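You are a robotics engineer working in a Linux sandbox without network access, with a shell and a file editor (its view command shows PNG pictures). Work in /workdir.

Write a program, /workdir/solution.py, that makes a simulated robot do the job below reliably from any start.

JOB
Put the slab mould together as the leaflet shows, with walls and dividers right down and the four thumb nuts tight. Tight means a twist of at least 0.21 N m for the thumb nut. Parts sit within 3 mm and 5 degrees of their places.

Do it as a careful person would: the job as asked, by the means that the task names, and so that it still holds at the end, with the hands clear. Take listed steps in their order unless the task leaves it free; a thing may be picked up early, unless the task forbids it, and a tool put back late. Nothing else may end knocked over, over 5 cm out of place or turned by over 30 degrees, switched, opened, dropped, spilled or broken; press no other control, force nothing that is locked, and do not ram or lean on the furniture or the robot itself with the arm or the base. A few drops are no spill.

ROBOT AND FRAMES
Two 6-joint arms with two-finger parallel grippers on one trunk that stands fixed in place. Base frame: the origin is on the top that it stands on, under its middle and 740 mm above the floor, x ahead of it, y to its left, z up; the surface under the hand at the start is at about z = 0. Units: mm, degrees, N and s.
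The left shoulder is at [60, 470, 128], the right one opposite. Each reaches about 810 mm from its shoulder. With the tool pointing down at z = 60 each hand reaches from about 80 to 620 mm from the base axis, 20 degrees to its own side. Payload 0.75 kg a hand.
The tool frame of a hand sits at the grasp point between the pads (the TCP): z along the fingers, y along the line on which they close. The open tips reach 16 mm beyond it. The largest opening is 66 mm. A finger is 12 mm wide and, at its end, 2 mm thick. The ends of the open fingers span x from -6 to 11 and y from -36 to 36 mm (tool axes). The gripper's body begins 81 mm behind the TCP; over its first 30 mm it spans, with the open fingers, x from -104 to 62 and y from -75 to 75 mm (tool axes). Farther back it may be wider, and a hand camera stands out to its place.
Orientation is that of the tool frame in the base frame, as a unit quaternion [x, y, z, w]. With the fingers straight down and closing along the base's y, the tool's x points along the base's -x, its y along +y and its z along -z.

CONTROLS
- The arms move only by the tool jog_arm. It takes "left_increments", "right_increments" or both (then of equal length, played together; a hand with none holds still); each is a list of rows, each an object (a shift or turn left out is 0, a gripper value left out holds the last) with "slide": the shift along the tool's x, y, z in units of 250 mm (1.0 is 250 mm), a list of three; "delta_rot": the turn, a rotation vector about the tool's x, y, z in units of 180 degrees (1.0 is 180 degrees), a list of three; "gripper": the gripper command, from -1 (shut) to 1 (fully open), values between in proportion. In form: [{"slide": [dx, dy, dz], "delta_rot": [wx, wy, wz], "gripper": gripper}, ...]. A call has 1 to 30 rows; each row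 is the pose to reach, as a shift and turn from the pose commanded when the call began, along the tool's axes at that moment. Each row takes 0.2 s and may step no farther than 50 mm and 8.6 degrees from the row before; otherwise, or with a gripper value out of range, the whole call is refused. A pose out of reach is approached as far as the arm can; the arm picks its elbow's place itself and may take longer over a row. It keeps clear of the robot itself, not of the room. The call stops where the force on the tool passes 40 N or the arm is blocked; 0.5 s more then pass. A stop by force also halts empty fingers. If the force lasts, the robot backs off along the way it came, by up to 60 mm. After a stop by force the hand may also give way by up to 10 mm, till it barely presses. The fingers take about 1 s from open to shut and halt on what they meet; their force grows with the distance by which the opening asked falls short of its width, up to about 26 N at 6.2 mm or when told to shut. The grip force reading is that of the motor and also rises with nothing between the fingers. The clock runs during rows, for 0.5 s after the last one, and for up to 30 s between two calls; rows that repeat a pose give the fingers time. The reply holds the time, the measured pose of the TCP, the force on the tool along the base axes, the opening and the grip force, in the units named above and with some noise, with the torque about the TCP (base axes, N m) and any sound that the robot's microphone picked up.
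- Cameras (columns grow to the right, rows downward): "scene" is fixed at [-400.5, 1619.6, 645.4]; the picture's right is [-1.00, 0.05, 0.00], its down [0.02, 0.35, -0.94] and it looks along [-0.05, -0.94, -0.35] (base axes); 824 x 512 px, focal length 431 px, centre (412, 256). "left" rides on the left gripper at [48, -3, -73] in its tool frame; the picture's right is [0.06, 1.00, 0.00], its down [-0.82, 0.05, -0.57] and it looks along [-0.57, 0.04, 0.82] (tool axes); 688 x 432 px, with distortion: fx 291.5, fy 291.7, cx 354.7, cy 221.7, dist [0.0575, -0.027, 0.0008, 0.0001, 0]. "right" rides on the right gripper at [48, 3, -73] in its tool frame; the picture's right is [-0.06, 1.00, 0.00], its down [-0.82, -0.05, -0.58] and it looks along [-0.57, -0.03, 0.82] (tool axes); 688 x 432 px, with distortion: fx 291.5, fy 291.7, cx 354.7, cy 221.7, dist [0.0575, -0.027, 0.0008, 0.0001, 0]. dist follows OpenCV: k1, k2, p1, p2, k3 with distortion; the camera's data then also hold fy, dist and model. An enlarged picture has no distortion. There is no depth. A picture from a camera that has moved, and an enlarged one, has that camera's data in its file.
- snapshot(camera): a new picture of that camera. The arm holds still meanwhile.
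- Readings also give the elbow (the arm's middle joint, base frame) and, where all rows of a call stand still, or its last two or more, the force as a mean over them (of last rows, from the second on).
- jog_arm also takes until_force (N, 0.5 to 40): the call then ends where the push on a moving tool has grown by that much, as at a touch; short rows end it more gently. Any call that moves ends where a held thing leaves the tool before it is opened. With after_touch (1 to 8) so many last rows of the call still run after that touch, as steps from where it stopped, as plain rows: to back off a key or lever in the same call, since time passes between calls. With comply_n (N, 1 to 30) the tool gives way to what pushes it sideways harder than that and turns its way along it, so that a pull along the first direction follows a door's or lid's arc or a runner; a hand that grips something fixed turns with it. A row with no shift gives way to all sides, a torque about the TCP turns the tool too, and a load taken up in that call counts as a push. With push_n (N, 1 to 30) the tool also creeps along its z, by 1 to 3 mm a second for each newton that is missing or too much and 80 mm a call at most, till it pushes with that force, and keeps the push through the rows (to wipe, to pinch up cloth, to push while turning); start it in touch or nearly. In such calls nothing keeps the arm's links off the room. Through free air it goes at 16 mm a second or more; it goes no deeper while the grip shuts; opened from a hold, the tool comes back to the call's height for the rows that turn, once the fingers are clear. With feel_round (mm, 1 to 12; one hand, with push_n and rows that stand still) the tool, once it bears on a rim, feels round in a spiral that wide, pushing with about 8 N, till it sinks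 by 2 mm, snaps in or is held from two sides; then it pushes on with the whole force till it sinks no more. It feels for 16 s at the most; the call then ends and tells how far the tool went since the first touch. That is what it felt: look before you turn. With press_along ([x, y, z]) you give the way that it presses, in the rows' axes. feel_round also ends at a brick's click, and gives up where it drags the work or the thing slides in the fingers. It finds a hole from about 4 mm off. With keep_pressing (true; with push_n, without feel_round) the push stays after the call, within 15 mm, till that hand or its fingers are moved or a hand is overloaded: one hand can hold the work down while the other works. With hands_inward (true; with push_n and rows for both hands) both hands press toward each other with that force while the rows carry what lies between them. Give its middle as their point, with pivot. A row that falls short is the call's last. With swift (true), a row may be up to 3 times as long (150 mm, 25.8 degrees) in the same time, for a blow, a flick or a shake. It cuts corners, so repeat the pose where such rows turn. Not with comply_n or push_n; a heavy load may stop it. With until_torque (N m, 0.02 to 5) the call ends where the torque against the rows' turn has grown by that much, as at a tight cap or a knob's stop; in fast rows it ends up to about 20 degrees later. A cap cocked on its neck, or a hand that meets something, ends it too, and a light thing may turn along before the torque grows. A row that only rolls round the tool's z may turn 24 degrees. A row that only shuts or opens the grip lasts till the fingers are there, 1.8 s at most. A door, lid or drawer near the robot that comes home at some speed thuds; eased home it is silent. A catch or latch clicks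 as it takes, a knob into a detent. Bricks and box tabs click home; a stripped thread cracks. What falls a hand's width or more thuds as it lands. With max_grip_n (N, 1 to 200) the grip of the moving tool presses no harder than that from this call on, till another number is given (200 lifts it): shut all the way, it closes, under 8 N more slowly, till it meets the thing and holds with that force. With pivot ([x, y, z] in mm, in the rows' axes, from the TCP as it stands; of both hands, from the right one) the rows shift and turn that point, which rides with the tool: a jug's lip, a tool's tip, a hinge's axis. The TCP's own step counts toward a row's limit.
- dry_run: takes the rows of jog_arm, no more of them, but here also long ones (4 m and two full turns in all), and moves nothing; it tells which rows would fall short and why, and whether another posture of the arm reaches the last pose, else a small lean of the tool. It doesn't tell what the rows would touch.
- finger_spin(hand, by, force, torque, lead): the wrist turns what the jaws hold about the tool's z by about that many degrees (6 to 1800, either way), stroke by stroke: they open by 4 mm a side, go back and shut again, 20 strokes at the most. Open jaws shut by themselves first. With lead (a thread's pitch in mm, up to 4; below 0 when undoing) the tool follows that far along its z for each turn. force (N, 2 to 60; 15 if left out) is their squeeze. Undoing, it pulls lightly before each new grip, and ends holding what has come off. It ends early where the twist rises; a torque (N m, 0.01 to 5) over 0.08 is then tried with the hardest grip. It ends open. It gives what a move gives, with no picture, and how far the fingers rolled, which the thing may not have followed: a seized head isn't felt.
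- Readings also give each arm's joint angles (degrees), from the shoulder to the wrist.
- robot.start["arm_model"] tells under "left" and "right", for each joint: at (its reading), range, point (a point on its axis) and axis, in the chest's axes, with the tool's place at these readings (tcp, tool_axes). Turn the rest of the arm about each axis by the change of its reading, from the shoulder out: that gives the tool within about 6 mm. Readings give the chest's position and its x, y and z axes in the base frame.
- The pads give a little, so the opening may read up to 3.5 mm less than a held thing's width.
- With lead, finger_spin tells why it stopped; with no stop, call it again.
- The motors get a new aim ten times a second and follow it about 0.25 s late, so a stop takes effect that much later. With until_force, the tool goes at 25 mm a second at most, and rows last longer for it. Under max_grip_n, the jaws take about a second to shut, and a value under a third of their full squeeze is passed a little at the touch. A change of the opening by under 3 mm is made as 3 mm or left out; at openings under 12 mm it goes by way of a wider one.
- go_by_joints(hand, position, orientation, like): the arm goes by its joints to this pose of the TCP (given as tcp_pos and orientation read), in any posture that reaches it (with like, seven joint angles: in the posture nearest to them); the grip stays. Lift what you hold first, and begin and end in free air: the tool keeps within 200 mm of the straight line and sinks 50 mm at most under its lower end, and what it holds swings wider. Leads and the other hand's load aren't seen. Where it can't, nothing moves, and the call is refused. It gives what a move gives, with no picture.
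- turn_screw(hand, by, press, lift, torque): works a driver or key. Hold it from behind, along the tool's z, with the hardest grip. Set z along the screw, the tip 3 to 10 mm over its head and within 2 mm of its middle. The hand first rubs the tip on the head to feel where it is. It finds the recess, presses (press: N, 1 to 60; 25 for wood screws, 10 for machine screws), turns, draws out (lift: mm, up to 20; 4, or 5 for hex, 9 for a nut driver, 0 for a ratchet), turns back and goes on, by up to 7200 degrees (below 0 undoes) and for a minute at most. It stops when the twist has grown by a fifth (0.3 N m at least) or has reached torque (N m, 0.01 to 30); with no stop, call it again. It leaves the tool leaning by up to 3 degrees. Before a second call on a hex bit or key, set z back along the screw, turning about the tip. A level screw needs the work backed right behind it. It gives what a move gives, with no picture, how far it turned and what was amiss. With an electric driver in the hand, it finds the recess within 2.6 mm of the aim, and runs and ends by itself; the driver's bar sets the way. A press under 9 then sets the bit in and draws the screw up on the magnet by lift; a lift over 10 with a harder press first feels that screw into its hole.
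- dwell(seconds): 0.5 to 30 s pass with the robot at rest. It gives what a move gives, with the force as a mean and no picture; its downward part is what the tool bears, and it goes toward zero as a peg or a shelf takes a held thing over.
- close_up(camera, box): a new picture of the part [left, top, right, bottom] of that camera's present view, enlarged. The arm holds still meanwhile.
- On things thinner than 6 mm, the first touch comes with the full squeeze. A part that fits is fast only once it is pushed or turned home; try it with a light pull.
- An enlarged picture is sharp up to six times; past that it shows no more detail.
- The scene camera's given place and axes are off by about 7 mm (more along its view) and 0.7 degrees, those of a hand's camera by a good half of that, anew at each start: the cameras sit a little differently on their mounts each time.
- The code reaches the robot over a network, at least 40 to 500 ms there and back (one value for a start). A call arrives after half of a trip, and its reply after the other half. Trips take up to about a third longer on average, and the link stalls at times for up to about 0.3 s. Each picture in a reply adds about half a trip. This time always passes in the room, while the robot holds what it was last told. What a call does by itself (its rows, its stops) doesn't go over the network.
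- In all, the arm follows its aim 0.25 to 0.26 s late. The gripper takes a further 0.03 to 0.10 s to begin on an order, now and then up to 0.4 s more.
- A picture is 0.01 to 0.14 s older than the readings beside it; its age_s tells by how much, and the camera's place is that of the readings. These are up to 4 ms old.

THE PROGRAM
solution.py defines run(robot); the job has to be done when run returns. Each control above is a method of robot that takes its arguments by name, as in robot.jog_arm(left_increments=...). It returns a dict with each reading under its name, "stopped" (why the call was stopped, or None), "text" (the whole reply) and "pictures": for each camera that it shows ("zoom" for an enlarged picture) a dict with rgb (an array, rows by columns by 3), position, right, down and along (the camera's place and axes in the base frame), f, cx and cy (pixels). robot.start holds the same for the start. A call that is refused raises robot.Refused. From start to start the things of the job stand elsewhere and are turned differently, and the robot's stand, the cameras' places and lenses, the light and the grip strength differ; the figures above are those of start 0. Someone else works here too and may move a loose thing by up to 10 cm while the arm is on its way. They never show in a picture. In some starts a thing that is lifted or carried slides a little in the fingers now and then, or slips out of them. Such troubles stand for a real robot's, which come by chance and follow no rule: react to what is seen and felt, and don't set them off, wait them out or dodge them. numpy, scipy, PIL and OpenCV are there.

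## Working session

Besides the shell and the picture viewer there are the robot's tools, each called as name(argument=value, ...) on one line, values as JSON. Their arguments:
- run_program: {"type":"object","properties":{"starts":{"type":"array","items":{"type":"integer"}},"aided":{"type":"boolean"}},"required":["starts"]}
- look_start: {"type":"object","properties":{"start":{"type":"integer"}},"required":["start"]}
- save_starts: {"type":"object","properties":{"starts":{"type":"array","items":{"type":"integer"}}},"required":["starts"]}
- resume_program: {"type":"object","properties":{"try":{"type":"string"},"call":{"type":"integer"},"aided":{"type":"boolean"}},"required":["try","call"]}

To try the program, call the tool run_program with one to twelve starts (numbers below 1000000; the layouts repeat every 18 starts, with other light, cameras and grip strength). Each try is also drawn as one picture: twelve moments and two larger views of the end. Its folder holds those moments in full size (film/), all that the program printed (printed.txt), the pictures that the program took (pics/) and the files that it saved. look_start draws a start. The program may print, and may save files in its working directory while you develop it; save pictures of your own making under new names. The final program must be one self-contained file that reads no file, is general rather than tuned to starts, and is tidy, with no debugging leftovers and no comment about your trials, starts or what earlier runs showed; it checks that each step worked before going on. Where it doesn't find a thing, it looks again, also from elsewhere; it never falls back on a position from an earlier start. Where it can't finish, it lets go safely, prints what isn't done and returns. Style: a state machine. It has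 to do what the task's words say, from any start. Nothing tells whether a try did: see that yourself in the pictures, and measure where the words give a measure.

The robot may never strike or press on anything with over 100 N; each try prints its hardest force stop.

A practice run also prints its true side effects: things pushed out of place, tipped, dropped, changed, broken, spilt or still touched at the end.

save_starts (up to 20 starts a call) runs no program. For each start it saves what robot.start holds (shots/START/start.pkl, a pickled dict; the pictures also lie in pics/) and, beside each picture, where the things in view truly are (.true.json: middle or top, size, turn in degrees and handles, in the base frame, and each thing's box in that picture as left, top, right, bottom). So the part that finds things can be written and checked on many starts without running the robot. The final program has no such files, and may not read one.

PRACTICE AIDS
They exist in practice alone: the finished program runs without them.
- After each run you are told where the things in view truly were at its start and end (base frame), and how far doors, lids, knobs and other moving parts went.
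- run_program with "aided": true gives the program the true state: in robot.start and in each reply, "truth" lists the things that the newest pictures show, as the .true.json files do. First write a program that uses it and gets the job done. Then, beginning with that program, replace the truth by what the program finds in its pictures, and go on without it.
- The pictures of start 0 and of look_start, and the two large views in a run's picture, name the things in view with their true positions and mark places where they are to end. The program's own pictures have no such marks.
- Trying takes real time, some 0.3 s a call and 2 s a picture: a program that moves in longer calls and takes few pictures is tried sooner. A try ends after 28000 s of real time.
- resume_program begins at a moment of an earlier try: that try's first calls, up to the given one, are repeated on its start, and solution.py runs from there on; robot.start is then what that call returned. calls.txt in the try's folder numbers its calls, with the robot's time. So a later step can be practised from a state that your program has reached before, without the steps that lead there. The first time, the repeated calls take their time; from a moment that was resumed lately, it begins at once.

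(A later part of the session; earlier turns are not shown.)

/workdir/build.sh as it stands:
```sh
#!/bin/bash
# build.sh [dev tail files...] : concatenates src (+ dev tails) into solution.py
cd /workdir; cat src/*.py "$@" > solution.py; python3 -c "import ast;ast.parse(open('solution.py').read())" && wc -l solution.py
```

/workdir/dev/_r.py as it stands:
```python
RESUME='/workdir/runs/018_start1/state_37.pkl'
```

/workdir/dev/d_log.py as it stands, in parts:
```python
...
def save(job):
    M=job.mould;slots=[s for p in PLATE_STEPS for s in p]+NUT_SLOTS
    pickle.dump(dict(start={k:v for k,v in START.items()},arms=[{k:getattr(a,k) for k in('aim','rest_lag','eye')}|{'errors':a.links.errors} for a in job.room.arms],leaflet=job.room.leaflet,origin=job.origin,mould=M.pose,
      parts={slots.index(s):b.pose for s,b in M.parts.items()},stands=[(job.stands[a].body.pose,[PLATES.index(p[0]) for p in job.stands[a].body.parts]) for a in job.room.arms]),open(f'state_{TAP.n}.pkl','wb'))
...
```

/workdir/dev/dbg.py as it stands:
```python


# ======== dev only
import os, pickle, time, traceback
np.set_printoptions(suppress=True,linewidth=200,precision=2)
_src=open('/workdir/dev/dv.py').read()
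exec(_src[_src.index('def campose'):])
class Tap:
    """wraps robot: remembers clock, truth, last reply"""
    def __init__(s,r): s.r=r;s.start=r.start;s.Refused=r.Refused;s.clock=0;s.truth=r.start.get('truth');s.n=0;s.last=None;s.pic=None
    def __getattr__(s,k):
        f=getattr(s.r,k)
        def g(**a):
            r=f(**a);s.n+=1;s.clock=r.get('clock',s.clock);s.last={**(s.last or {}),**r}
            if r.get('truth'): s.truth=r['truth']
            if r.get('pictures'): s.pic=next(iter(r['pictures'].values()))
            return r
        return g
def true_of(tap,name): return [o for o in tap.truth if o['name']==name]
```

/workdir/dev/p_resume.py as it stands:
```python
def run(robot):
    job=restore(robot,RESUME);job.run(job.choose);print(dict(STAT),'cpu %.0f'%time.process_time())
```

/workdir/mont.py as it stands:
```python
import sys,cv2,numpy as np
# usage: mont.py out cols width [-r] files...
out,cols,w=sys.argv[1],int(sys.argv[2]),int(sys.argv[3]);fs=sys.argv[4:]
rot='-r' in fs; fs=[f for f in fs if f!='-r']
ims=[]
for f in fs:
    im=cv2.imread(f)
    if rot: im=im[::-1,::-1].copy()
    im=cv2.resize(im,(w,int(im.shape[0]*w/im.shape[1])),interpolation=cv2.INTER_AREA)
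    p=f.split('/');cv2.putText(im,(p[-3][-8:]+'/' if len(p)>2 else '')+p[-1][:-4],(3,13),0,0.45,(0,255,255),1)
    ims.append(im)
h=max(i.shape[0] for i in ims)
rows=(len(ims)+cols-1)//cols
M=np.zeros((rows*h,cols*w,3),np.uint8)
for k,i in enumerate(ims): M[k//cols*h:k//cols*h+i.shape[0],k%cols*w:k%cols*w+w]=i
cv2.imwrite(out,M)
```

View /workdir/v/a.png

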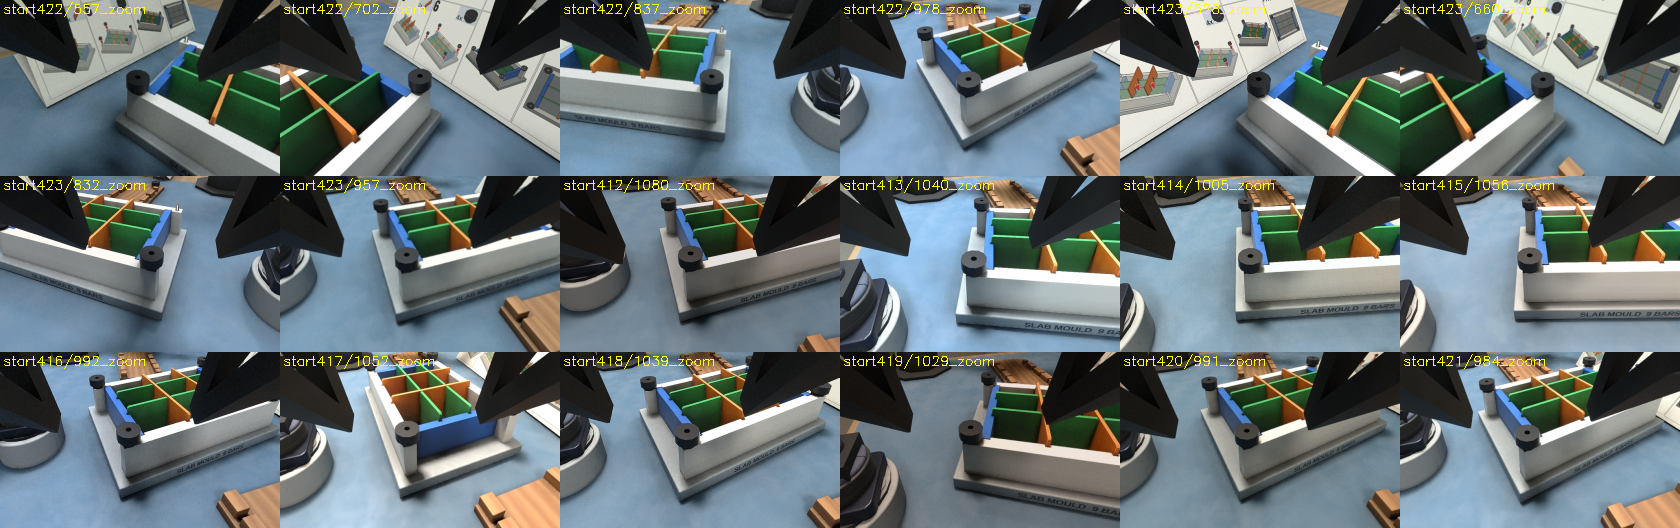

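```bash
cd /workdir; grep -n go_by runs/033_start417/calls.txt | tr '\n' ';'; echo; ls runs/033_start417/pics/*.png | sort -V | xargs -n1 basename | sed 's/.png//' | tail -120 | tr '\n' ' '; echo; cat res.sh; grep -n go_by runs/033_start415/calls.txt | tr '\n' ';'
```

```text
500:500 855.2 s go_by_joints;628:628 1100.4 s go_by_joints;648:648 1143.7 s go_by_joints;839:839 1502.9 s go_by_joints;984:984 1772.5 s go_by_joints;
464_left 467_left 474_left 477_left 486_left 489_left 500_left 503_left 512_left 515_left 527_left 530_left 536_left 539_left 554_zoom 556_right 558_zoom 560_zoom 563_right 566_right 573_right 579_zoom 582_zoom 584_zoom 587_zoom 589_zoom 599_zoom 607_right 610_right 618_right 621_right 631_right 634_right 640_right 643_right 653_right 656_right 662_right 665_right 671_right 674_right 687_zoom 689_left 691_zoom 693_zoom 695_left 697_zoom 699_zoom 702_left 707_left 710_left 712_zoom 714_zoom 716_left 718_zoom 720_zoom 723_left 726_left 728_left 738_zoom 740_zoom 744_left 747_left 749_left 760_zoom 762_zoom 765_left 768_left 775_left 781_zoom 784_zoom 786_zoom 799_zoom 807_left 810_left 820_left 823_left 832_left 835_left 846_left 849_left 860_left 863_left 871_left 874_left 885_left 888_left 904_zoom 906_right 908_zoom 910_zoom 914_right 917_right 919_right 929_zoom 931_zoom 934_right 937_right 940_right 944_right 951_right 957_zoom 960_zoom 962_zoom 970_zoom 978_right 981_right 990_right 993_right 999_right 1002_right 1008_right 1011_right 1017_right 1020_right 1026_right 1029_right 1036_right 1039_right 1052_zoom 
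#!/bin/bash
# res.sh try call : dev build that resumes from that try's saved state
cd /workdir; echo "RESUME='/workdir/runs/$1/state_$2.pkl'" > dev/_r.py; ./build.sh dev/dbg.py dev/d_log.py dev/_r.py dev/p_resume.py
596:596 1048.1 s go_by_joints;723:723 1286.8 s go_by_joints;854:854 1538.5 s go_by_joints;988:988 1798.5 s go_by_joints;
```

```bash
cd /workdir; sed -n 630,660p runs/033_start417/calls.txt | tr '\n' ';'; P=runs/033_start417/pics; python3 mont.py v/a.png 3 480 -r $P/{689_left,691_zoom,695_left,702_left,707_left,710_left}.png; for f in 702_left 707_left 710_left; do python3 -c "
import json;d=json.load(open('$P/$f.json'));print(d['position'],d['along'])"; done
```

```text
630 1103.8 s close_up;631 1108.9 s jog_arm;632 1109.1 s snapshot;633 1113.0 s jog_arm;634 1113.1 s close_up;635 1118.3 s jog_arm;636 1118.4 s close_up;637 1122.0 s jog_arm;638 1122.1 s snapshot;639 1125.9 s jog_arm;640 1126.1 s close_up;641 1131.2 s jog_arm;642 1131.4 s close_up;643 1137.6 s jog_arm;644 1139.1 s jog_arm;645 1139.2 s snapshot;646 1141.0 s jog_arm;647 1142.9 s jog_arm;648 1143.7 s go_by_joints;649 1146.8 s jog_arm;650 1146.9 s snapshot;651 1153.3 s jog_arm;652 1153.5 s snapshot;653 1156.8 s jog_arm;654 1157.0 s close_up;655 1161.9 s jog_arm;656 1162.0 s close_up;657 1166.2 s jog_arm;658 1166.3 s snapshot;659 1169.3 s jog_arm;660 1169.5 s close_up;[154.2, 482.2, 144.9] [0.5186, -0.1382, -0.8438]
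[104.9, 372.4, 280.7] [0.463, 0.51, -0.7249]
[152.6, 597.0, 278.4] [0.2062, -0.6266, -0.7516]
```

View /workdir/v/a.png

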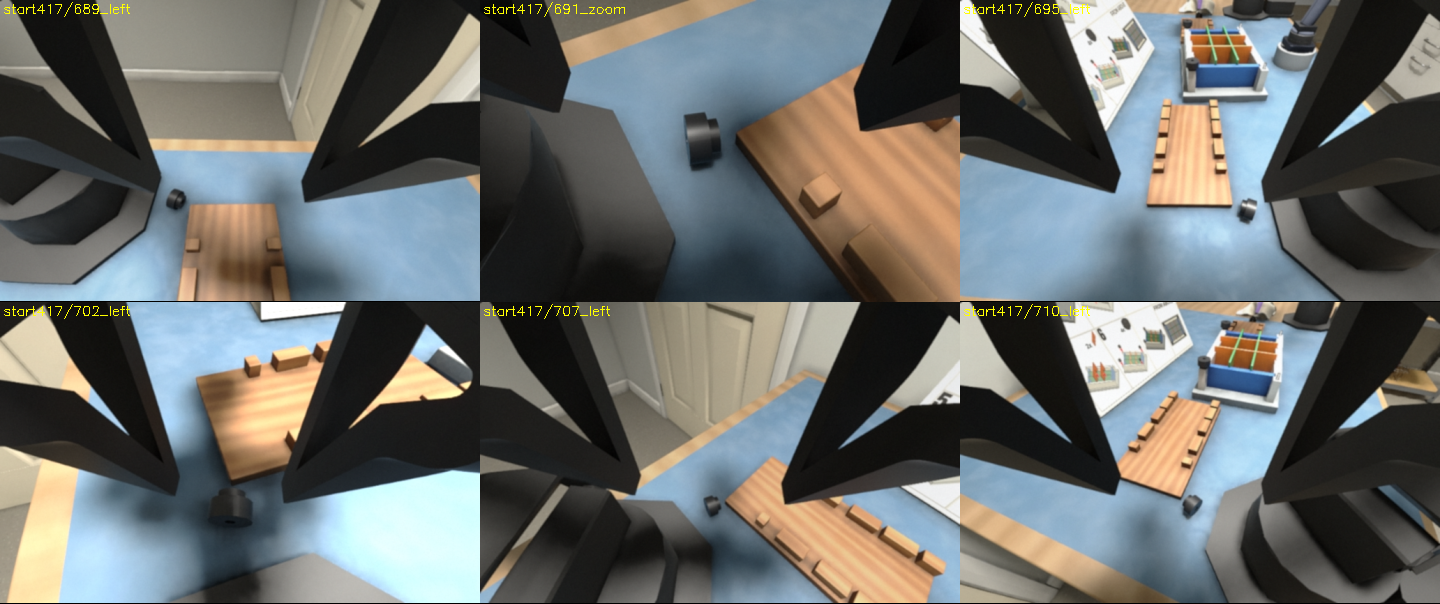

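```bash
cd /workdir; cp solution.py final_032.py; cat > solution.py <<'E'
def run(robot):
    s = robot.start
    print("stopped:", s.get("stopped"))
    print(s.get("text", "")[:1200])
E
```

```text
(no output)
```

resume_program(try="033_start417", call=646)

```text
start 417: the program ran to its end; ended at 1141 s after 0 calls; force stops 0; side effects: none; picture: runs/034_start417/film.png
truly, at the start (base frame, mm): mould base middle [220.0, 65.0, 41.0], turned -85.0 degrees; side wall middle [280.0, 391.0, 37.0], turned -178.0 degrees; end wall middle [281.0, 340.0, 37.0], turned -178.0 degrees; long divider middle [283.0, 296.0, 43.0], turned -178.0 degrees; short divider middle [284.0, 256.0, 43.0], turned -178.0 degrees; side wall middle [276.0, -266.0, 37.0], turned 3.0 degrees; end wall middle [273.0, -215.0, 37.0], turned 3.0 degrees; long divider middle [271.0, -171.0, 43.0], turned 3.0 degrees; short divider middle [269.0, -131.0, 43.0], turned 3.0 degrees; thumb nut middle [199.0, 466.0, 14.0], turned -110.0 degrees; thumb nut middle [282.0, 448.0, 21.0], turned -151.0 degrees; plate stand middle [281.0, 347.0, 13.0], turned -88.0 degrees; face cloth middle [261.0, -507.0, 20.0], its own corners [[280.0, -434.0, 5.0], [205.0, -496.0, 3.0], [239.0, -651.0, 3.0], [357.0, -446.0, 5.0]], 35% lying open; slab mould leaflet middle [520.0, 136.0, 133.0], turned -95.0 degrees; plate stand middle [274.0, -222.0, 13.0], turned -87.0 degrees
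truly, at the end (base frame, mm): mould base middle [217.0, 65.0, 41.0], turned -85.0 degrees; side wall middle [293.0, 72.0, 45.0], turned 95.0 degrees; end wall middle [210.0, 168.0, 45.0], turned -175.0 degrees; long divider middle [241.0, 67.0, 51.0], turned -85.0 degrees; short divider middle [216.0, 98.0, 51.0], turned -175.0 degrees; side wall middle [142.0, 59.0, 45.0], turned -85.0 degrees; end wall middle [226.0, -38.0, 45.0], turned 5.0 degrees; long divider middle [195.0, 64.0, 51.0], turned 95.0 degrees; short divider middle [221.0, 33.0, 51.0], turned -175.0 degrees; thumb nut middle [199.0, 466.0, 14.0], turned -110.0 degrees; thumb nut middle [283.0, 190.0, 79.0], turned -64.0 degrees; thumb nut middle [303.0, -47.0, 79.0], turned -97.0 degrees; plate stand middle [281.0, 348.0, 13.0], turned -88.0 degrees; plate stand middle [273.0, -229.0, 13.0], turned -87.0 degrees; slab mould leaflet middle [520.0, 136.0, 133.0], turned -95.0 degrees; letter p block middle [245.0, 352.0, -312.0], turned -90.0 degrees
stopped: None
clock: 1141.0
left_tcp_pos: [202.3, 469.1, 48.4]
left_orientation: [0.176, 0.984, 0.012, -0.002]
left_contact_force: [0.5, -0.2, 6.4]
left_wrist_torque: [-0.03, 0.3, 0.02]
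left_gripper_width: 48.1
left_grasp_force: 0.0
left_joint angles: [2.4, -31.7, 0.0, 155.4, -1.7, 56.5, -16.9]
left_elbow: [-47.0, 475.0, 415.0]
left hand out of reach, approached as far as the arm can: row 5 (row 5: the arm would meet the robot's body; short by 4.0 mm and 1.0 degrees)
right_tcp_pos: [264.8, -124.9, 182.1]
right_orientation: [-0.461, 0.857, 0.123, 0.192]
right_contact_force: [1.8, 1.8, -0.8]
right_wrist_torque: [-0.05, 0.05, 0.0]
right_gripper_width: 66.1
right_grasp_force: 0.0
right_joint angles: [58.8, -7.2, 0.0, 111.1, 1.2, 49.8, 1.7]
right_elbow: [70.8, -452.0, 432.9]
left joints allow a turn about the tool's z of: [0.0, -30.0]
chest position: [-0.1, -0.1, 128.0]
chest axes: [[1.0, 0.0, 0.0], [0.0, 1.0, 0.0], [0.0, 0.0, 1.0]]
```

```bash
cd /workdir; cp final_032.py solution.py; md5sum solution.py; cat runs/034*/printed.txt | head -30
```

```text
babb315c2148ec68555d34814eaf666a  solution.py
stopped: None
clock: 1141.0
left_tcp_pos: [202.3, 469.1, 48.4]
left_orientation: [0.176, 0.984, 0.012, -0.002]
left_contact_force: [0.5, -0.2, 6.4]
left_wrist_torque: [-0.03, 0.3, 0.02]
left_gripper_width: 48.1
left_grasp_force: 0.0
left_joint angles: [2.4, -31.7, 0.0, 155.4, -1.7, 56.5, -16.9]
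left_elbow: [-47.0, 475.0, 415.0]
left hand out of reach, approached as far as the arm can: row 5 (row 5: the arm would meet the robot's body; short by 4.0 mm and 1.0 degrees)
right_tcp_pos: [264.8, -124.9, 182.1]
right_orientation: [-0.461, 0.857, 0.123, 0.192]
right_contact_force: [1.8, 1.8, -0.8]
right_wrist_torque: [-0.05, 0.05, 0.0]
right_gripper_width: 66.1
right_grasp_force: 0.0
right_joint angles: [58.8, -7.2, 0.0, 111.1, 1.2, 49.8, 1.7]
right_elbow: [70.8, -452.0, 432.9]
left joints allow a turn about the tool's z of: [0.0, -30.0]
chest position: [-0.1, -0.1, 128.0]
chest axes: [[1.0, 0.0, 0.0], [0.0, 1.0, 0.0], [0.0, 0.0, 1.0]]
```

```bash
cd /workdir; python3 - <<'E'
import glob,os,subprocess
def pics(d):
    calls=[l.split() for l in open(d+'/calls.txt')]
    ps=sorted(glob.glob(d+'/pics/*.png'),key=lambda f:int(os.path.basename(f).split('_')[0]))
    ps=[p for p in ps if not os.path.basename(p).startswith('000')]
    cu=[int(c[0]) for c in calls if c[-1] in('close_up','snapshot')];assert len(cu)==len(ps),(len(cu),len(ps))
    return calls,list(zip(cu,ps))
fs=[]
for d in('runs/032_start407','runs/032_start411','runs/033_start414','runs/033_start416'):
    calls,ps=pics(d);n=next(int(c[0]) for c in calls if c[-1]=='go_by_joints');print(d,n)
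    fs+=[[p for c,p in ps if c<n][-1],[p for c,p in ps if c>n][0]]
calls,ps=pics('runs/033_start415')
gaps=[(b[0]-a[0],i) for i,(a,b) in enumerate(zip(ps,ps[1:])) if a[0]<480 and 'zoom' in a[1] and 'zoom' not in b[1]];g,i=max(gaps);print(g,ps[i])
fs+=[ps[k][1] for k in(i-6,i-3,i,i+2)]
subprocess.run(['python3','mont.py','v/a.png','4','380','-r',*fs])
E
```

```text
runs/032_start407 160
runs/032_start411 72
runs/033_start414 117
runs/033_start416 36
14 (194, 'runs/033_start415/pics/229_zoom.png')
```

View /workdir/v/a.png

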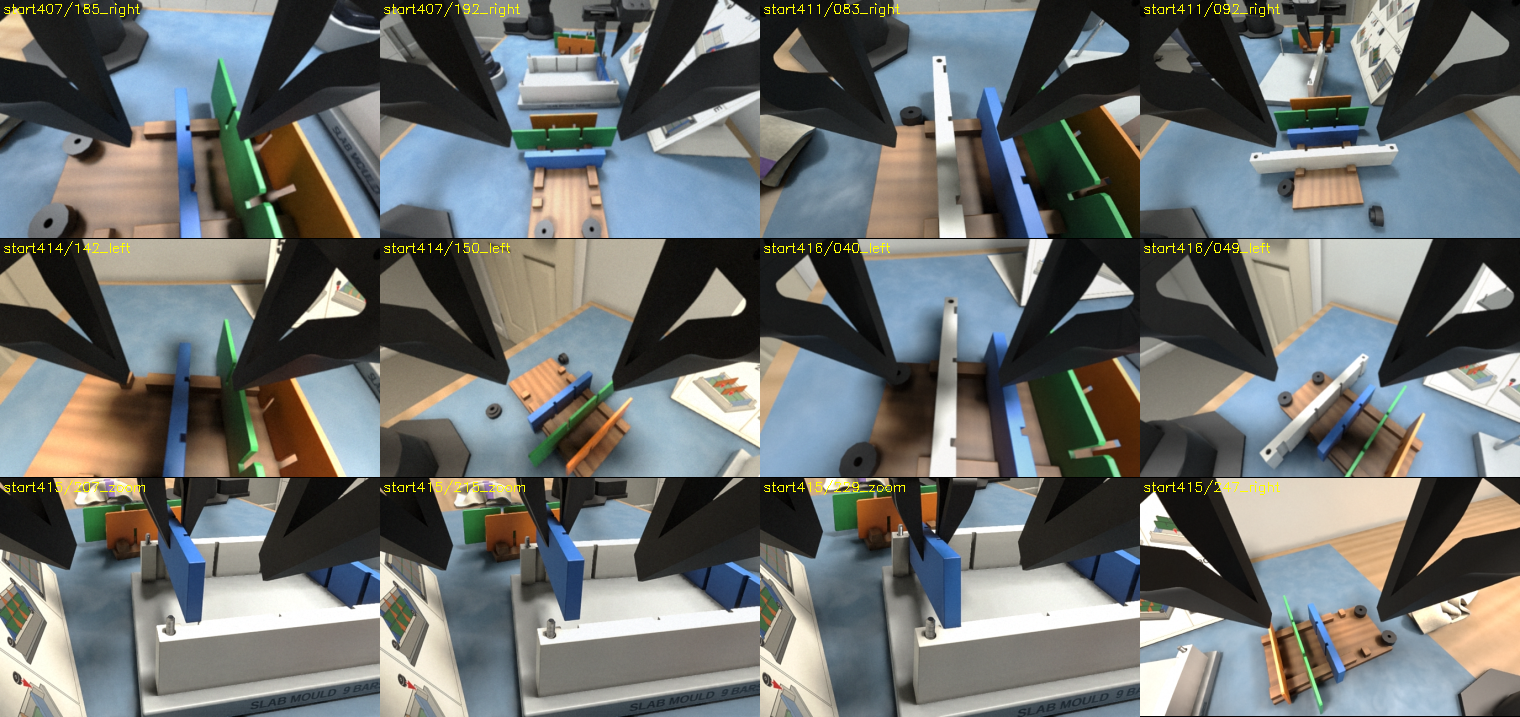

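```bash
cd /workdir && md5sum solution.py final_032.py && wc -l solution.py && grep -n -i -E "open\(|pickle|truth|\.json|imwrite|\.save\(|TODO|debug|trial|start [0-9]" solution.py | head -30; ls
```

```text
babb315c2148ec68555d34814eaf666a  solution.py
babb315c2148ec68555d34814eaf666a  final_032.py
2669 solution.py
1023:            trial = Fit([view], [body], {view: spread_of(view.pose, shift, turn)}).run(reach).run(14)
1024:            support = trial.support(body, least=60)
1026:                fit, self.support, self.camera = trial, support, inv(body.pose) @ view.pose
1051:            trials = values[own] + np.vstack([np.zeros(len(own)), 0.01 * np.eye(len(own))])
1052:            misses = np.array([sighting.miss(v[:size], flat_pose(v[-3], v[-2], 0, v[-1])) for v in trials])
build.sh
dev
final_032.py
mont.py
pics
res.sh
runs
shots
solution.py
src
src_018
src_021
src_026
src_031
src_032
start0
tab.py
v
```

run_program(starts=[424,425,426,427,428,429])

```text
start 424: the program ran to its end; ended at 1859 s after 966 calls; force stops 0; side effects: none; picture: runs/035_start424/film.png
truly, at the start (base frame, mm): mould base middle [314.0, 116.0, 41.0], turned -99.0 degrees; side wall middle [332.0, 459.0, 37.0], turned 170.0 degrees; end wall middle [323.0, 409.0, 37.0], turned 170.0 degrees; long divider middle [316.0, 365.0, 43.0], turned 170.0 degrees; short divider middle [309.0, 326.0, 43.0], turned 170.0 degrees; side wall middle [330.0, -212.0, 37.0], turned 0.0 degrees; end wall middle [330.0, -161.0, 37.0], turned 0.0 degrees; long divider middle [330.0, -117.0, 43.0], turned 0.0 degrees; short divider middle [330.0, -77.0, 43.0], turned 0.0 degrees; thumb nut middle [307.0, 518.0, 21.0], turned 80.0 degrees; thumb nut middle [252.0,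 -269.0, 14.0], turned 93.0 degrees; thumb nut middle [375.0, 523.0, 21.0], turned -20.0 degrees; thumb nut middle [375.0, -279.0, 21.0], turned -92.0 degrees; plate stand middle [330.0, -168.0, 13.0], turned -90.0 degrees; plate stand middle [325.0, 416.0, 13.0], turned -100.0 degrees; slab mould leaflet middle [593.0, 213.0, 133.0], turned -90.0 degrees
truly, at the end (base frame, mm): mould base middle [282.0, 112.0, 41.0], turned -90.0 degrees; side wall middle [358.0, 112.0, 45.0], turned 90.0 degrees; end wall middle [282.0, 216.0, 45.0], turned 180.0 degrees; long divider middle [305.0, 112.0, 51.0], turned -90.0 degrees; short divider middle [282.0, 146.0, 51.0], turned 180.0 degrees; side wall middle [206.0, 112.0, 45.0], turned -90.0 degrees; end wall middle [282.0, 9.0, 45.0], turned 0.0 degrees; long divider middle [259.0, 112.0, 51.0], turned -90.0 degrees; short divider middle [283.0, 79.0, 51.0], turned 0.0 degrees; thumb nut middle [207.0, 232.0, 79.0], turned 151.0 degrees; thumb nut middle [206.0, -6.0, 79.0], turned 121.0 degrees; thumb nut middle [358.0, 231.0, 79.0], turned 49.0 degrees; thumb nut middle [357.0, -7.0, 79.0], turned 72.0 degrees; plate stand middle [325.0, 416.0, 13.0], turned -100.0 degrees; face cloth middle [311.0, -457.0, 20.0], its own corners [[330.0, -384.0, 5.0], [255.0, -446.0, 3.0], [289.0, -601.0, 3.0], [407.0, -396.0, 5.0]], 35% lying open; plate stand middle [330.0, -170.0, 13.0], turned -90.0 degrees
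The mould is together and its four nuts are tight.

start 425: the program ran to its end; ended at 1901 s after 1000 calls; force stops 0; side effects: none; picture: runs/035_start425/film.png
truly, at the start (base frame, mm): mould base middle [226.0, -1.0, 41.0], turned 17.0 degrees; side wall middle [276.0, 351.0, 37.0], turned 172.0 degrees; end wall middle [269.0, 301.0, 37.0], turned 172.0 degrees; long divider middle [263.0, 257.0, 43.0], turned 172.0 degrees; short divider middle [258.0, 217.0, 43.0], turned 172.0 degrees; side wall middle [294.0, -316.0, 37.0], turned 10.0 degrees; end wall middle [285.0, -266.0, 37.0], turned 10.0 degrees; long divider middle [277.0, -223.0, 43.0], turned 10.0 degrees; short divider middle [270.0, -183.0, 43.0], turned 10.0 degrees; thumb nut middle [270.0, -375.0, 21.0], turned 100.0 degrees; thumb nut middle [362.0, 404.0, 14.0], turned 82.0 degrees; thumb nut middle [337.0, -363.0, 21.0], turned 100.0 degrees; plate stand middle [286.0, -273.0, 13.0], turned -80.0 degrees; slab mould leaflet middle [546.0, 15.0, 133.0], turned -85.0 degrees; plate stand middle [270.0, 307.0, 13.0], turned -98.0 degrees
truly, at the end (base frame, mm): mould base middle [248.0, 6.0, 41.0], turned 8.0 degrees; side wall middle [238.0, 81.0, 45.0], turned -172.0 degrees; end wall middle [352.0, 19.0, 45.0], turned 98.0 degrees; long divider middle [246.0, 28.0, 51.0], turned 8.0 degrees; short divider middle [282.0, 10.0, 51.0], turned -82.0 degrees; side wall middle [259.0, -70.0, 45.0], turned 8.0 degrees; end wall middle [146.0, -8.0, 45.0], turned -82.0 degrees; long divider middle [252.0, -18.0, 51.0], turned -172.0 degrees; short divider middle [216.0, 1.0, 51.0], turned 98.0 degrees; thumb nut middle [120.0, 64.0, 79.0], turned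 101.0 degrees; thumb nut middle [141.0, -86.0, 79.0], turned -71.0 degrees; thumb nut middle [356.0, 97.0, 79.0], turned -82.0 degrees; thumb nut middle [376.0, -53.0, 79.0], turned -88.0 degrees; plate stand middle [270.0, 308.0, 13.0], turned -98.0 degrees; plate stand middle [286.0, -275.0, 13.0], turned -80.0 degrees; face cloth middle [261.0, -557.0, 20.0], its own corners [[281.0, -484.0, 5.0], [205.0, -546.0, 3.0], [239.0, -701.0, 3.0], [358.0, -496.0, 5.0]], 35% lying open
The mould is together and its four nuts are tight.

start 426: the program ran to its end; ended at 1744 s after 926 calls; force stops 0; side effects: none; picture: runs/035_start426/film.png
truly, at the start (base frame, mm): mould base middle [255.0, -28.0, 41.0], turned -174.0 degrees; side wall middle [333.0, 340.0, 37.0], turned -179.0 degrees; end wall middle [334.0, 289.0, 37.0], turned -179.0 degrees; long divider middle [335.0, 245.0, 43.0], turned -179.0 degrees; short divider middle [335.0, 205.0, 43.0], turned -179.0 degrees; side wall middle [330.0, -312.0, 37.0], turned 0.0 degrees; end wall middle [330.0, -261.0, 37.0], turned 0.0 degrees; long divider middle [330.0, -217.0, 43.0], turned 0.0 degrees; short divider middle [330.0, -177.0, 43.0], turned 0.0 degrees; thumb nut middle [318.0, 377.0, 21.0], turned -93.0 degrees; thumb nut middle [296.0, -366.0, 21.0], turned 90.0 degrees; thumb nut middle [366.0, 394.0, 21.0], turned 91.0 degrees; thumb nut middle [334.0, -441.0, 9.0], turned 106.0 degrees; plate stand middle [330.0, -268.0, 13.0], turned -90.0 degrees; plate stand middle [334.0, 296.0, 13.0], turned -89.0 degrees; slab mould leaflet middle [596.0, 54.0, 133.0], turned -89.0 degrees
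truly, at the end (base frame, mm): mould base middle [255.0, -28.0, 41.0], turned -175.0 degrees; side wall middle [248.0, 47.0, 45.0], turned -175.0 degrees; end wall middle [151.0, -37.0, 45.0], turned -85.0 degrees; long divider middle [252.0, -6.0, 51.0], turned 5.0 degrees; short divider middle [222.0, -32.0, 51.0], turned -85.0 degrees; side wall middle [260.0, -104.0, 45.0], turned 5.0 degrees; end wall middle [358.0, -20.0, 45.0], turned 95.0 degrees; long divider middle [256.0, -52.0, 51.0], turned -175.0 degrees; short divider middle [288.0, -26.0, 51.0], turned 95.0 degrees; thumb nut middle [367.0, 56.0, 79.0], turned -3.0 degrees; thumb nut middle [142.0, -113.0, 79.0], turned -126.0 degrees; thumb nut middle [130.0, 37.0, 79.0], turned 151.0 degrees; thumb nut middle [379.0, -94.0, 79.0], turned 39.0 degrees; plate stand middle [334.0, 296.0, 13.0], turned -89.0 degrees; plate stand middle [330.0, -270.0, 13.0], turned -90.0 degrees; face cloth middle [311.0, -557.0, 20.0], its own corners [[331.0, -484.0, 5.0], [255.0, -546.0, 3.0], [289.0, -701.0, 3.0], [408.0, -496.0, 5.0]], 35% lying open
The mould is together and its four nuts are tight.

start 427: the program ran to its end; ended at 1789 s after 941 calls; force stops 0; side effects: none; picture: runs/035_start427/film.png
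truly, at the start (base frame, mm): mould base middle [308.0, 14.0, 41.0], turned -94.0 degrees; side wall middle [327.0, 342.0, 37.0], turned 176.0 degrees; end wall middle [323.0, 291.0, 37.0], turned 176.0 degrees; long divider middle [320.0, 248.0, 43.0], turned 176.0 degrees; short divider middle [317.0, 208.0, 43.0], turned 176.0 degrees; side wall middle [335.0, -317.0, 37.0], turned -1.0 degrees; end wall middle [335.0, -266.0, 37.0], turned -1.0 degrees; long divider middle [336.0, -222.0, 43.0], turned -1.0 degrees; short divider middle [336.0, -182.0, 43.0], turned -1.0 degrees; thumb nut middle [300.0, 442.0, 14.0], turned -179.0 degrees; thumb nut middle [365.0, 394.0, 21.0], turned 86.0 degrees; thumb nut middle [368.0, -371.0, 21.0], turned 89.0 degrees; plate stand middle [335.0, -273.0, 13.0], turned -91.0 degrees; slab mould leaflet middle [575.0, 21.0, 133.0], turned -83.0 degrees; plate stand middle [324.0, 298.0, 13.0], turned -94.0 degrees
truly, at the end (base frame, mm): mould base middle [306.0, 15.0, 41.0], turned -94.0 degrees; side wall middle [382.0, 10.0, 45.0], turned 86.0 degrees; end wall middle [313.0, 118.0, 45.0], turned 176.0 degrees; long divider middle [330.0, 13.0, 51.0], turned 86.0 degrees; short divider middle [309.0, 48.0, 51.0], turned 176.0 degrees; side wall middle [231.0, 20.0, 45.0], turned -94.0 degrees; end wall middle [300.0, -89.0, 45.0], turned -4.0 degrees; long divider middle [283.0, 16.0, 51.0], turned 86.0 degrees; short divider middle [304.0, -18.0, 51.0], turned -4.0 degrees; thumb nut middle [388.0, 129.0, 79.0], turned -160.0 degrees; thumb nut middle [223.0, -100.0, 79.0], turned -85.0 degrees; thumb nut middle [238.0, 138.0, 79.0], turned 165.0 degrees; thumb nut middle [374.0, -109.0, 79.0], turned -112.0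 degrees; plate stand middle [324.0, 298.0, 13.0], turned -94.0 degrees; plate stand middle [335.0, -273.0, 13.0], turned -91.0 degrees; face cloth middle [311.0, -557.0, 20.0], its own corners [[331.0, -484.0, 5.0], [255.0, -546.0, 3.0], [289.0, -701.0, 3.0], [408.0, -496.0, 5.0]], 35% lying open
Setback in pick_nut: the nut is not where it was.
The mould is together and its four nuts are tight.

start 428: the program ran to its end; ended at 1998 s after 1012 calls; force stops 0; side effects: none; picture: runs/035_start428/film.png
truly, at the start (base frame, mm): mould base middle [221.0, 13.0, 41.0], turned -16.0 degrees; side wall middle [274.0, 335.0, 37.0], turned -177.0 degrees; end wall middle [277.0, 284.0, 37.0], turned -177.0 degrees; long divider middle [280.0, 240.0, 43.0], turned -177.0 degrees; short divider middle [282.0, 201.0, 43.0], turned -177.0 degrees; side wall middle [282.0, -294.0, 37.0], turned 3.0 degrees; end wall middle [280.0, -243.0, 37.0], turned 3.0 degrees; long divider middle [278.0, -199.0, 43.0], turned 3.0 degrees; short divider middle [276.0, -159.0, 43.0], turned 3.0 degrees; thumb nut middle [230.0, 378.0, 21.0], turned 20.0 degrees; thumb nut middle [305.0, 391.0, 21.0], turned 93.0 degrees; thumb nut middle [356.0, -359.0, 13.0], turned 27.0 degrees; plate stand middle [277.0, 291.0, 13.0], turned -87.0 degrees; slab mould leaflet middle [519.0, -8.0, 133.0], turned -94.0 degrees; plate stand middle [280.0, -250.0, 13.0], turned -87.0 degrees
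truly, at the end (base frame, mm): mould base middle [246.0, 17.0, 41.0], turned -4.0 degrees; side wall middle [253.0, 93.0, 45.0], turned 176.0 degrees; end wall middle [350.0, 10.0, 45.0], turned 85.0 degrees; long divider middle [249.0, 41.0, 51.0], turned -5.0 degrees; short divider middle [280.0, 15.0, 51.0], turned 86.0 degrees; side wall middle [241.0, -58.0, 45.0], turned -4.0 degrees; end wall middle [144.0, 26.0, 45.0], turned -95.0 degrees; long divider middle [245.0, -6.0, 51.0], turned 176.0 degrees; short divider middle [215.0, 21.0, 51.0], turned 86.0 degrees; thumb nut middle [134.0, 101.0, 79.0], turned 129.0 degrees; thumb nut middle [122.0, -49.0, 79.0], turned -114.0 degrees; thumb nut middle [371.0, 83.0, 79.0], turned -162.0 degrees; thumb nut middle [359.0, -67.0, 79.0], turned -107.0 degrees; plate stand middle [276.0, 293.0, 13.0], turned -87.0 degrees; plate stand middle [280.0, -250.0, 13.0], turned -87.0 degrees; face cloth middle [261.0, -557.0, 20.0], its own corners [[281.0, -484.0, 5.0], [205.0, -546.0, 3.0], [239.0, -701.0, 3.0], [358.0, -496.0, 5.0]], 35% lying open
Setback in pick_nut: the nut is not where it was.
The mould is together and its four nuts are tight.

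start 429: the program ran to its end; ended at 1679 s after 913 calls; force stops 0; side effects: none; picture: runs/035_start429/film.png
truly, at the start (base frame, mm): mould base middle [254.0, 18.0, 41.0], turned -100.0 degrees; side wall middle [335.0, 357.0, 37.0], turned 179.0 degrees; end wall middle [334.0, 306.0, 37.0], turned 179.0 degrees; long divider middle [333.0, 262.0, 43.0], turned 179.0 degrees; short divider middle [332.0, 222.0, 43.0], turned 179.0 degrees; side wall middle [330.0, -312.0, 37.0], turned 0.0 degrees; end wall middle [330.0, -261.0, 37.0], turned 0.0 degrees; long divider middle [330.0, -217.0, 43.0], turned 0.0 degrees; short divider middle [330.0, -177.0, 43.0], turned 0.0 degrees; thumb nut middle [294.0, 438.0, 14.0], turned 20.0 degrees; thumb nut middle [370.0, 410.0, 21.0], turned 89.0 degrees; thumb nut middle [403.0, -403.0, 14.0], turned -99.0 degrees; plate stand middle [330.0, -268.0, 13.0], turned -90.0 degrees; plate stand middle [334.0, 313.0, 13.0], turned -91.0 degrees; slab mould leaflet middle [575.0, 69.0, 133.0], turned -92.0 degrees
truly, at the end (base frame, mm): mould base middle [251.0, 16.0, 41.0], turned -100.0 degrees; side wall middle [326.0, 3.0, 45.0], turned 80.0 degrees; end wall middle [270.0, 119.0, 45.0], turned 170.0 degrees; long divider middle [274.0, 12.0, 51.0], turned -100.0 degrees; short divider middle [257.0, 50.0, 51.0], turned 170.0 degrees; side wall middle [176.0, 30.0, 45.0], turned -100.0 degrees; end wall middle [234.0, -86.0, 45.0], turned -10.0 degrees; long divider middle [229.0, 21.0, 51.0], turned 80.0 degrees; short divider middle [246.0, -16.0, 51.0], turned -10.0 degrees; thumb nut middle [197.0, 146.0, 79.0], turned 149.0 degrees; thumb nut middle [305.0, -114.0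, 79.0], turned -179.0 degrees; thumb nut middle [346.0, 120.0, 79.0], turned -162.0 degrees; thumb nut middle [156.0, -88.0, 79.0], turned -122.0 degrees; plate stand middle [334.0, 313.0, 13.0], turned -91.0 degrees; plate stand middle [330.0, -270.0, 13.0], turned -90.0 degrees; face cloth middle [311.0, -557.0, 20.0], its own corners [[330.0, -484.0, 5.0], [255.0, -546.0, 3.0], [289.0, -701.0, 3.0], [407.0, -496.0, 5.0]], 35% lying open
The mould is together and its four nuts are tight.
```

```bash
cd /workdir && ls runs/035_start424 runs/035_start424/film && cat runs/035_start42*/printed.txt && cat > /tmp/chk.py <<'EOF'
import numpy as np
R={
424:((282,112,-90),[(358,112,90),(206,112,-90)],[(282,216,180),(282,9,0)],[(305,112,-90),(259,112,-90)],[(282,146,180),(283,79,0)],[(207,232),(206,-6),(358,231),(357,-7)],(314,116,-99)),
425:((248,6,8),[(238,81,-172),(259,-70,8)],[(352,19,98),(146,-8,-82)],[(246,28,8),(252,-18,-172)],[(282,10,-82),(216,1,98)],[(120,64),(141,-86),(356,97),(376,-53)],(226,-1,17)),
426:((255,-28,-175),[(248,47,-175),(260,-104,5)],[(151,-37,-85),(358,-20,95)],[(252,-6,5),(256,-52,-175)],[(222,-32,-85),(288,-26,95)],[(367,56),(142,-113),(130,37),(379,-94)],(255,-28,-174)),
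427:((306,15,-94),[(382,10,86),(231,20,-94)],[(313,118,176),(300,-89,-4)],[(330,13,86),(283,16,86)],[(309,48,176),(304,-18,-4)],[(388,129),(223,-100),(238,138),(374,-109)],(308,14,-94)),
428:((246,17,-4),[(253,93,176),(241,-58,-4)],[(350,10,85),(144,26,-95)],[(249,41,-5),(245,-6,176)],[(280,15,86),(215,21,86)],[(134,101),(122,-49),(371,83),(359,-67)],(221,13,-16)),
429:((251,16,-100),[(326,3,80),(176,30,-100)],[(270,119,170),(234,-86,-10)],[(274,12,-100),(229,21,80)],[(257,50,170),(246,-16,-10)],[(197,146),(305,-114),(346,120),(156,-88)],(254,18,-100)),
}
for k,(b,s,e,l,h,n,b0) in R.items():
    a=np.radians(b[2]);M=np.array([[np.cos(a),np.sin(a)],[-np.sin(a),np.cos(a)]])
    loc=lambda p:tuple(np.round(M@(np.array(p[:2])-b[:2]),1).tolist())
    ang=max(abs((p[2]-b[2]+45)%90-45) for p in s+e+l+h)
    print(k,'base moved %.0f mm, %d deg'%(np.hypot(b[0]-b0[0],b[1]-b0[1]),b[2]-b0[2]),'worst turn',ang)
    for nm,g in (('side',s),('end',e),('long',l),('short',h),('nut',n)): print('   ',nm,[loc(p) for p in g])
EOF
python3 /tmp/chk.py
python3 - <<'EOF'
from PIL import Image
for s in range(424,430):
    print(Image.open(f'/workdir/runs/035_start{s}/film.png').size)
EOF
```

```text
runs/035_start424:
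calls.txt
film
film.png
pics
printed.txt
solution.py

runs/035_start424/film:
00_0s.png
01_59s.png
02_114s.png
03_184s.png
04_291s.png
05_448s.png
06_615s.png
07_806s.png
08_994s.png
09_1228s.png
10_1517s.png
11_1859s.png
The mould is together and its four nuts are tight.
The mould is together and its four nuts are tight.
The mould is together and its four nuts are tight.
Setback in pick_nut: the nut is not where it was.
The mould is together and its four nuts are tight.
Setback in pick_nut: the nut is not where it was.
The mould is together and its four nuts are tight.
The mould is together and its four nuts are tight.
424 base moved 32 mm, 9 deg worst turn 0
    side [(0.0, 76.0), (-0.0, -76.0)]
    end [(-104.0, 0.0), (103.0, -0.0)]
    long [(0.0, 23.0), (-0.0, -23.0)]
    short [(-34.0, 0.0), (33.0, 1.0)]
    nut [(-120.0, -75.0), (118.0, -76.0), (-119.0, 76.0), (119.0, 75.0)]
425 base moved 23 mm, -9 deg worst turn 0
    side [(0.5, 75.7), (0.3, -76.8)]
    end [(104.8, -1.6), (-103.0, 0.3)]
    long [(1.1, 22.1), (0.6, -24.3)]
    short [(34.2, -0.8), (-32.4, -0.5)]
    nut [(-118.7, 75.2), (-118.8, -76.2), (119.6, 75.1), (118.5, -76.2)]
426 base moved 0 mm, -1 deg worst turn 0
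    side [(0.4, -75.3), (1.6, 76.1)]
    end [(104.4, -0.1), (-103.3, 1.0)]
    long [(1.1, -22.2), (1.1, 24.0)]
    short [(33.2, 1.1), (-33.0, 0.9)]
    nut [(-118.9, -73.9), (120.0, 74.8), (118.9, -75.6), (-117.8, 76.6)]
427 base moved 2 mm, 0 deg worst turn 0
    side [(-0.3, 76.2), (0.2, -75.2)]
    end [(-103.2, -0.2), (104.2, 1.3)]
    long [(0.3, 24.1), (0.6, -23.0)]
    short [(-33.1, 0.7), (33.1, 0.3)]
    nut [(-119.4, 73.8), (120.5, -74.8), (-118.0, -76.4), (119.0, 76.5)]
428 base moved 25 mm, 12 deg worst turn 1
    side [(1.7, 76.3), (0.2, -75.2)]
    end [(104.2, 0.3), (-102.4, 1.9)]
    long [(1.3, 24.2), (0.6, -23.0)]
    short [(34.1, 0.4), (-31.2, 1.8)]
    nut [(-117.6, 76.0), (-119.1, -74.5), (120.1, 74.6), (118.6, -75.9)]
429 base moved 4 mm, 0 deg worst turn 0
    side [(-0.2, 76.1), (-0.8, -76.3)]
    end [(-104.7, 0.8), (103.4, 1.0)]
    long [(-0.1, 23.3), (-1.1, -22.5)]
    short [(-34.5, 0.0), (32.4, 0.6)]
    nut [(-118.6, -75.8), (118.6, 75.8), (-118.9, 75.5), (118.9, -75.5)]
(1280, 1000)
(1280, 1000)
(1280, 1000)
(1280, 1000)
(1280, 1000)
(1280, 1000)
```

View /workdir/runs/035_start424/film.png

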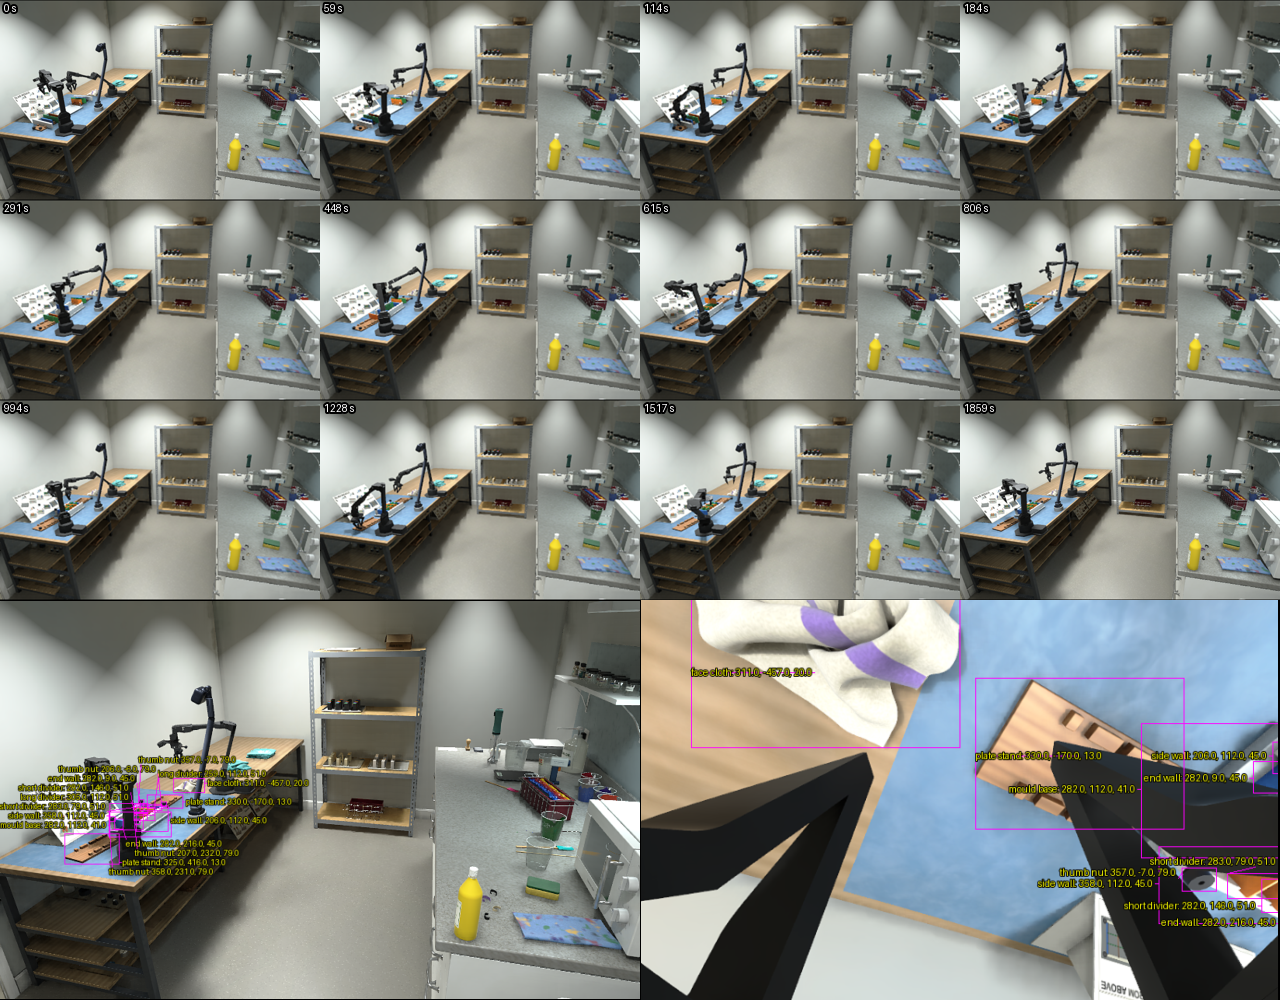

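```bash
cd /workdir && for s in 424 425 426 427 428 429; do ls runs/035_start$s/pics | grep png | tail -8 | tr '\n' ' '; echo; done; tail -25 runs/035_start424/calls.txt | cut -c1-140
python3 - <<'EOF'
from PIL import Image, ImageDraw
import glob
W,H=400,251
im=Image.new('RGB',(W*4,H*6))
for r,s in enumerate(range(424,430)):
    fs=sorted(glob.glob(f'/workdir/runs/035_start{s}/pics/*.png'),key=lambda f:(int(f.split('/')[-1].split('_')[0]),f))
    fs=[f for f in fs if 'scene' not in f][-4:]
    for c,f in enumerate(fs):
        t=Image.open(f).convert('RGB').resize((W,H))
        ImageDraw.Draw(t).text((4,4),f'{s} {f.split("/")[-1]}',fill=(255,255,0))
        im.paste(t,(c*W,r*H))
im.save('/workdir/v/end035.png')
EOF
```

```text
955_right.png 958_right.png 966_right.png 969_right.png 977_right.png 980_right.png 990_right.png 993_right.png 
957_zoom.png 960_zoom.png 962_zoom.png 972_zoom.png 980_right.png 983_right.png 991_right.png 994_right.png 
939_right.png 945_right.png 948_right.png 954_right.png 957_right.png 965_right.png 968_right.png 988_zoom.png 
954_right.png 957_right.png 963_right.png 966_right.png 972_right.png 975_right.png 981_right.png 984_right.png 
957_right.png 961_right.png 970_right.png 973_right.png 983_right.png 986_right.png 992_right.png 995_right.png 
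931_right.png 942_right.png 945_right.png 951_right.png 954_right.png 960_right.png 963_right.png 974_zoom.png 
942 1816.8 s jog_arm
943 1818.5 s jog_arm
944 1823.5 s jog_arm
945 1827.9 s jog_arm
946 1829.2 s jog_arm
947 1831.4 s jog_arm
948 1831.7 s snapshot
949 1834.5 s jog_arm
950 1835.5 s jog_arm
951 1835.7 s snapshot
952 1837.6 s jog_arm
953 1839.1 s jog_arm
954 1842.3 s jog_arm
955 1843.5 s jog_arm
956 1844.5 s jog_arm
957 1845.5 s jog_arm
958 1846.4 s jog_arm
959 1847.4 s jog_arm
960 1849.0 s jog_arm
961 1850.2 s jog_arm
962 1851.2 s go_by_joints
963 1854.4 s jog_arm
964 1854.7 s close_up
965 1856.3 s jog_arm
966 1859.1 s jog_arm
```

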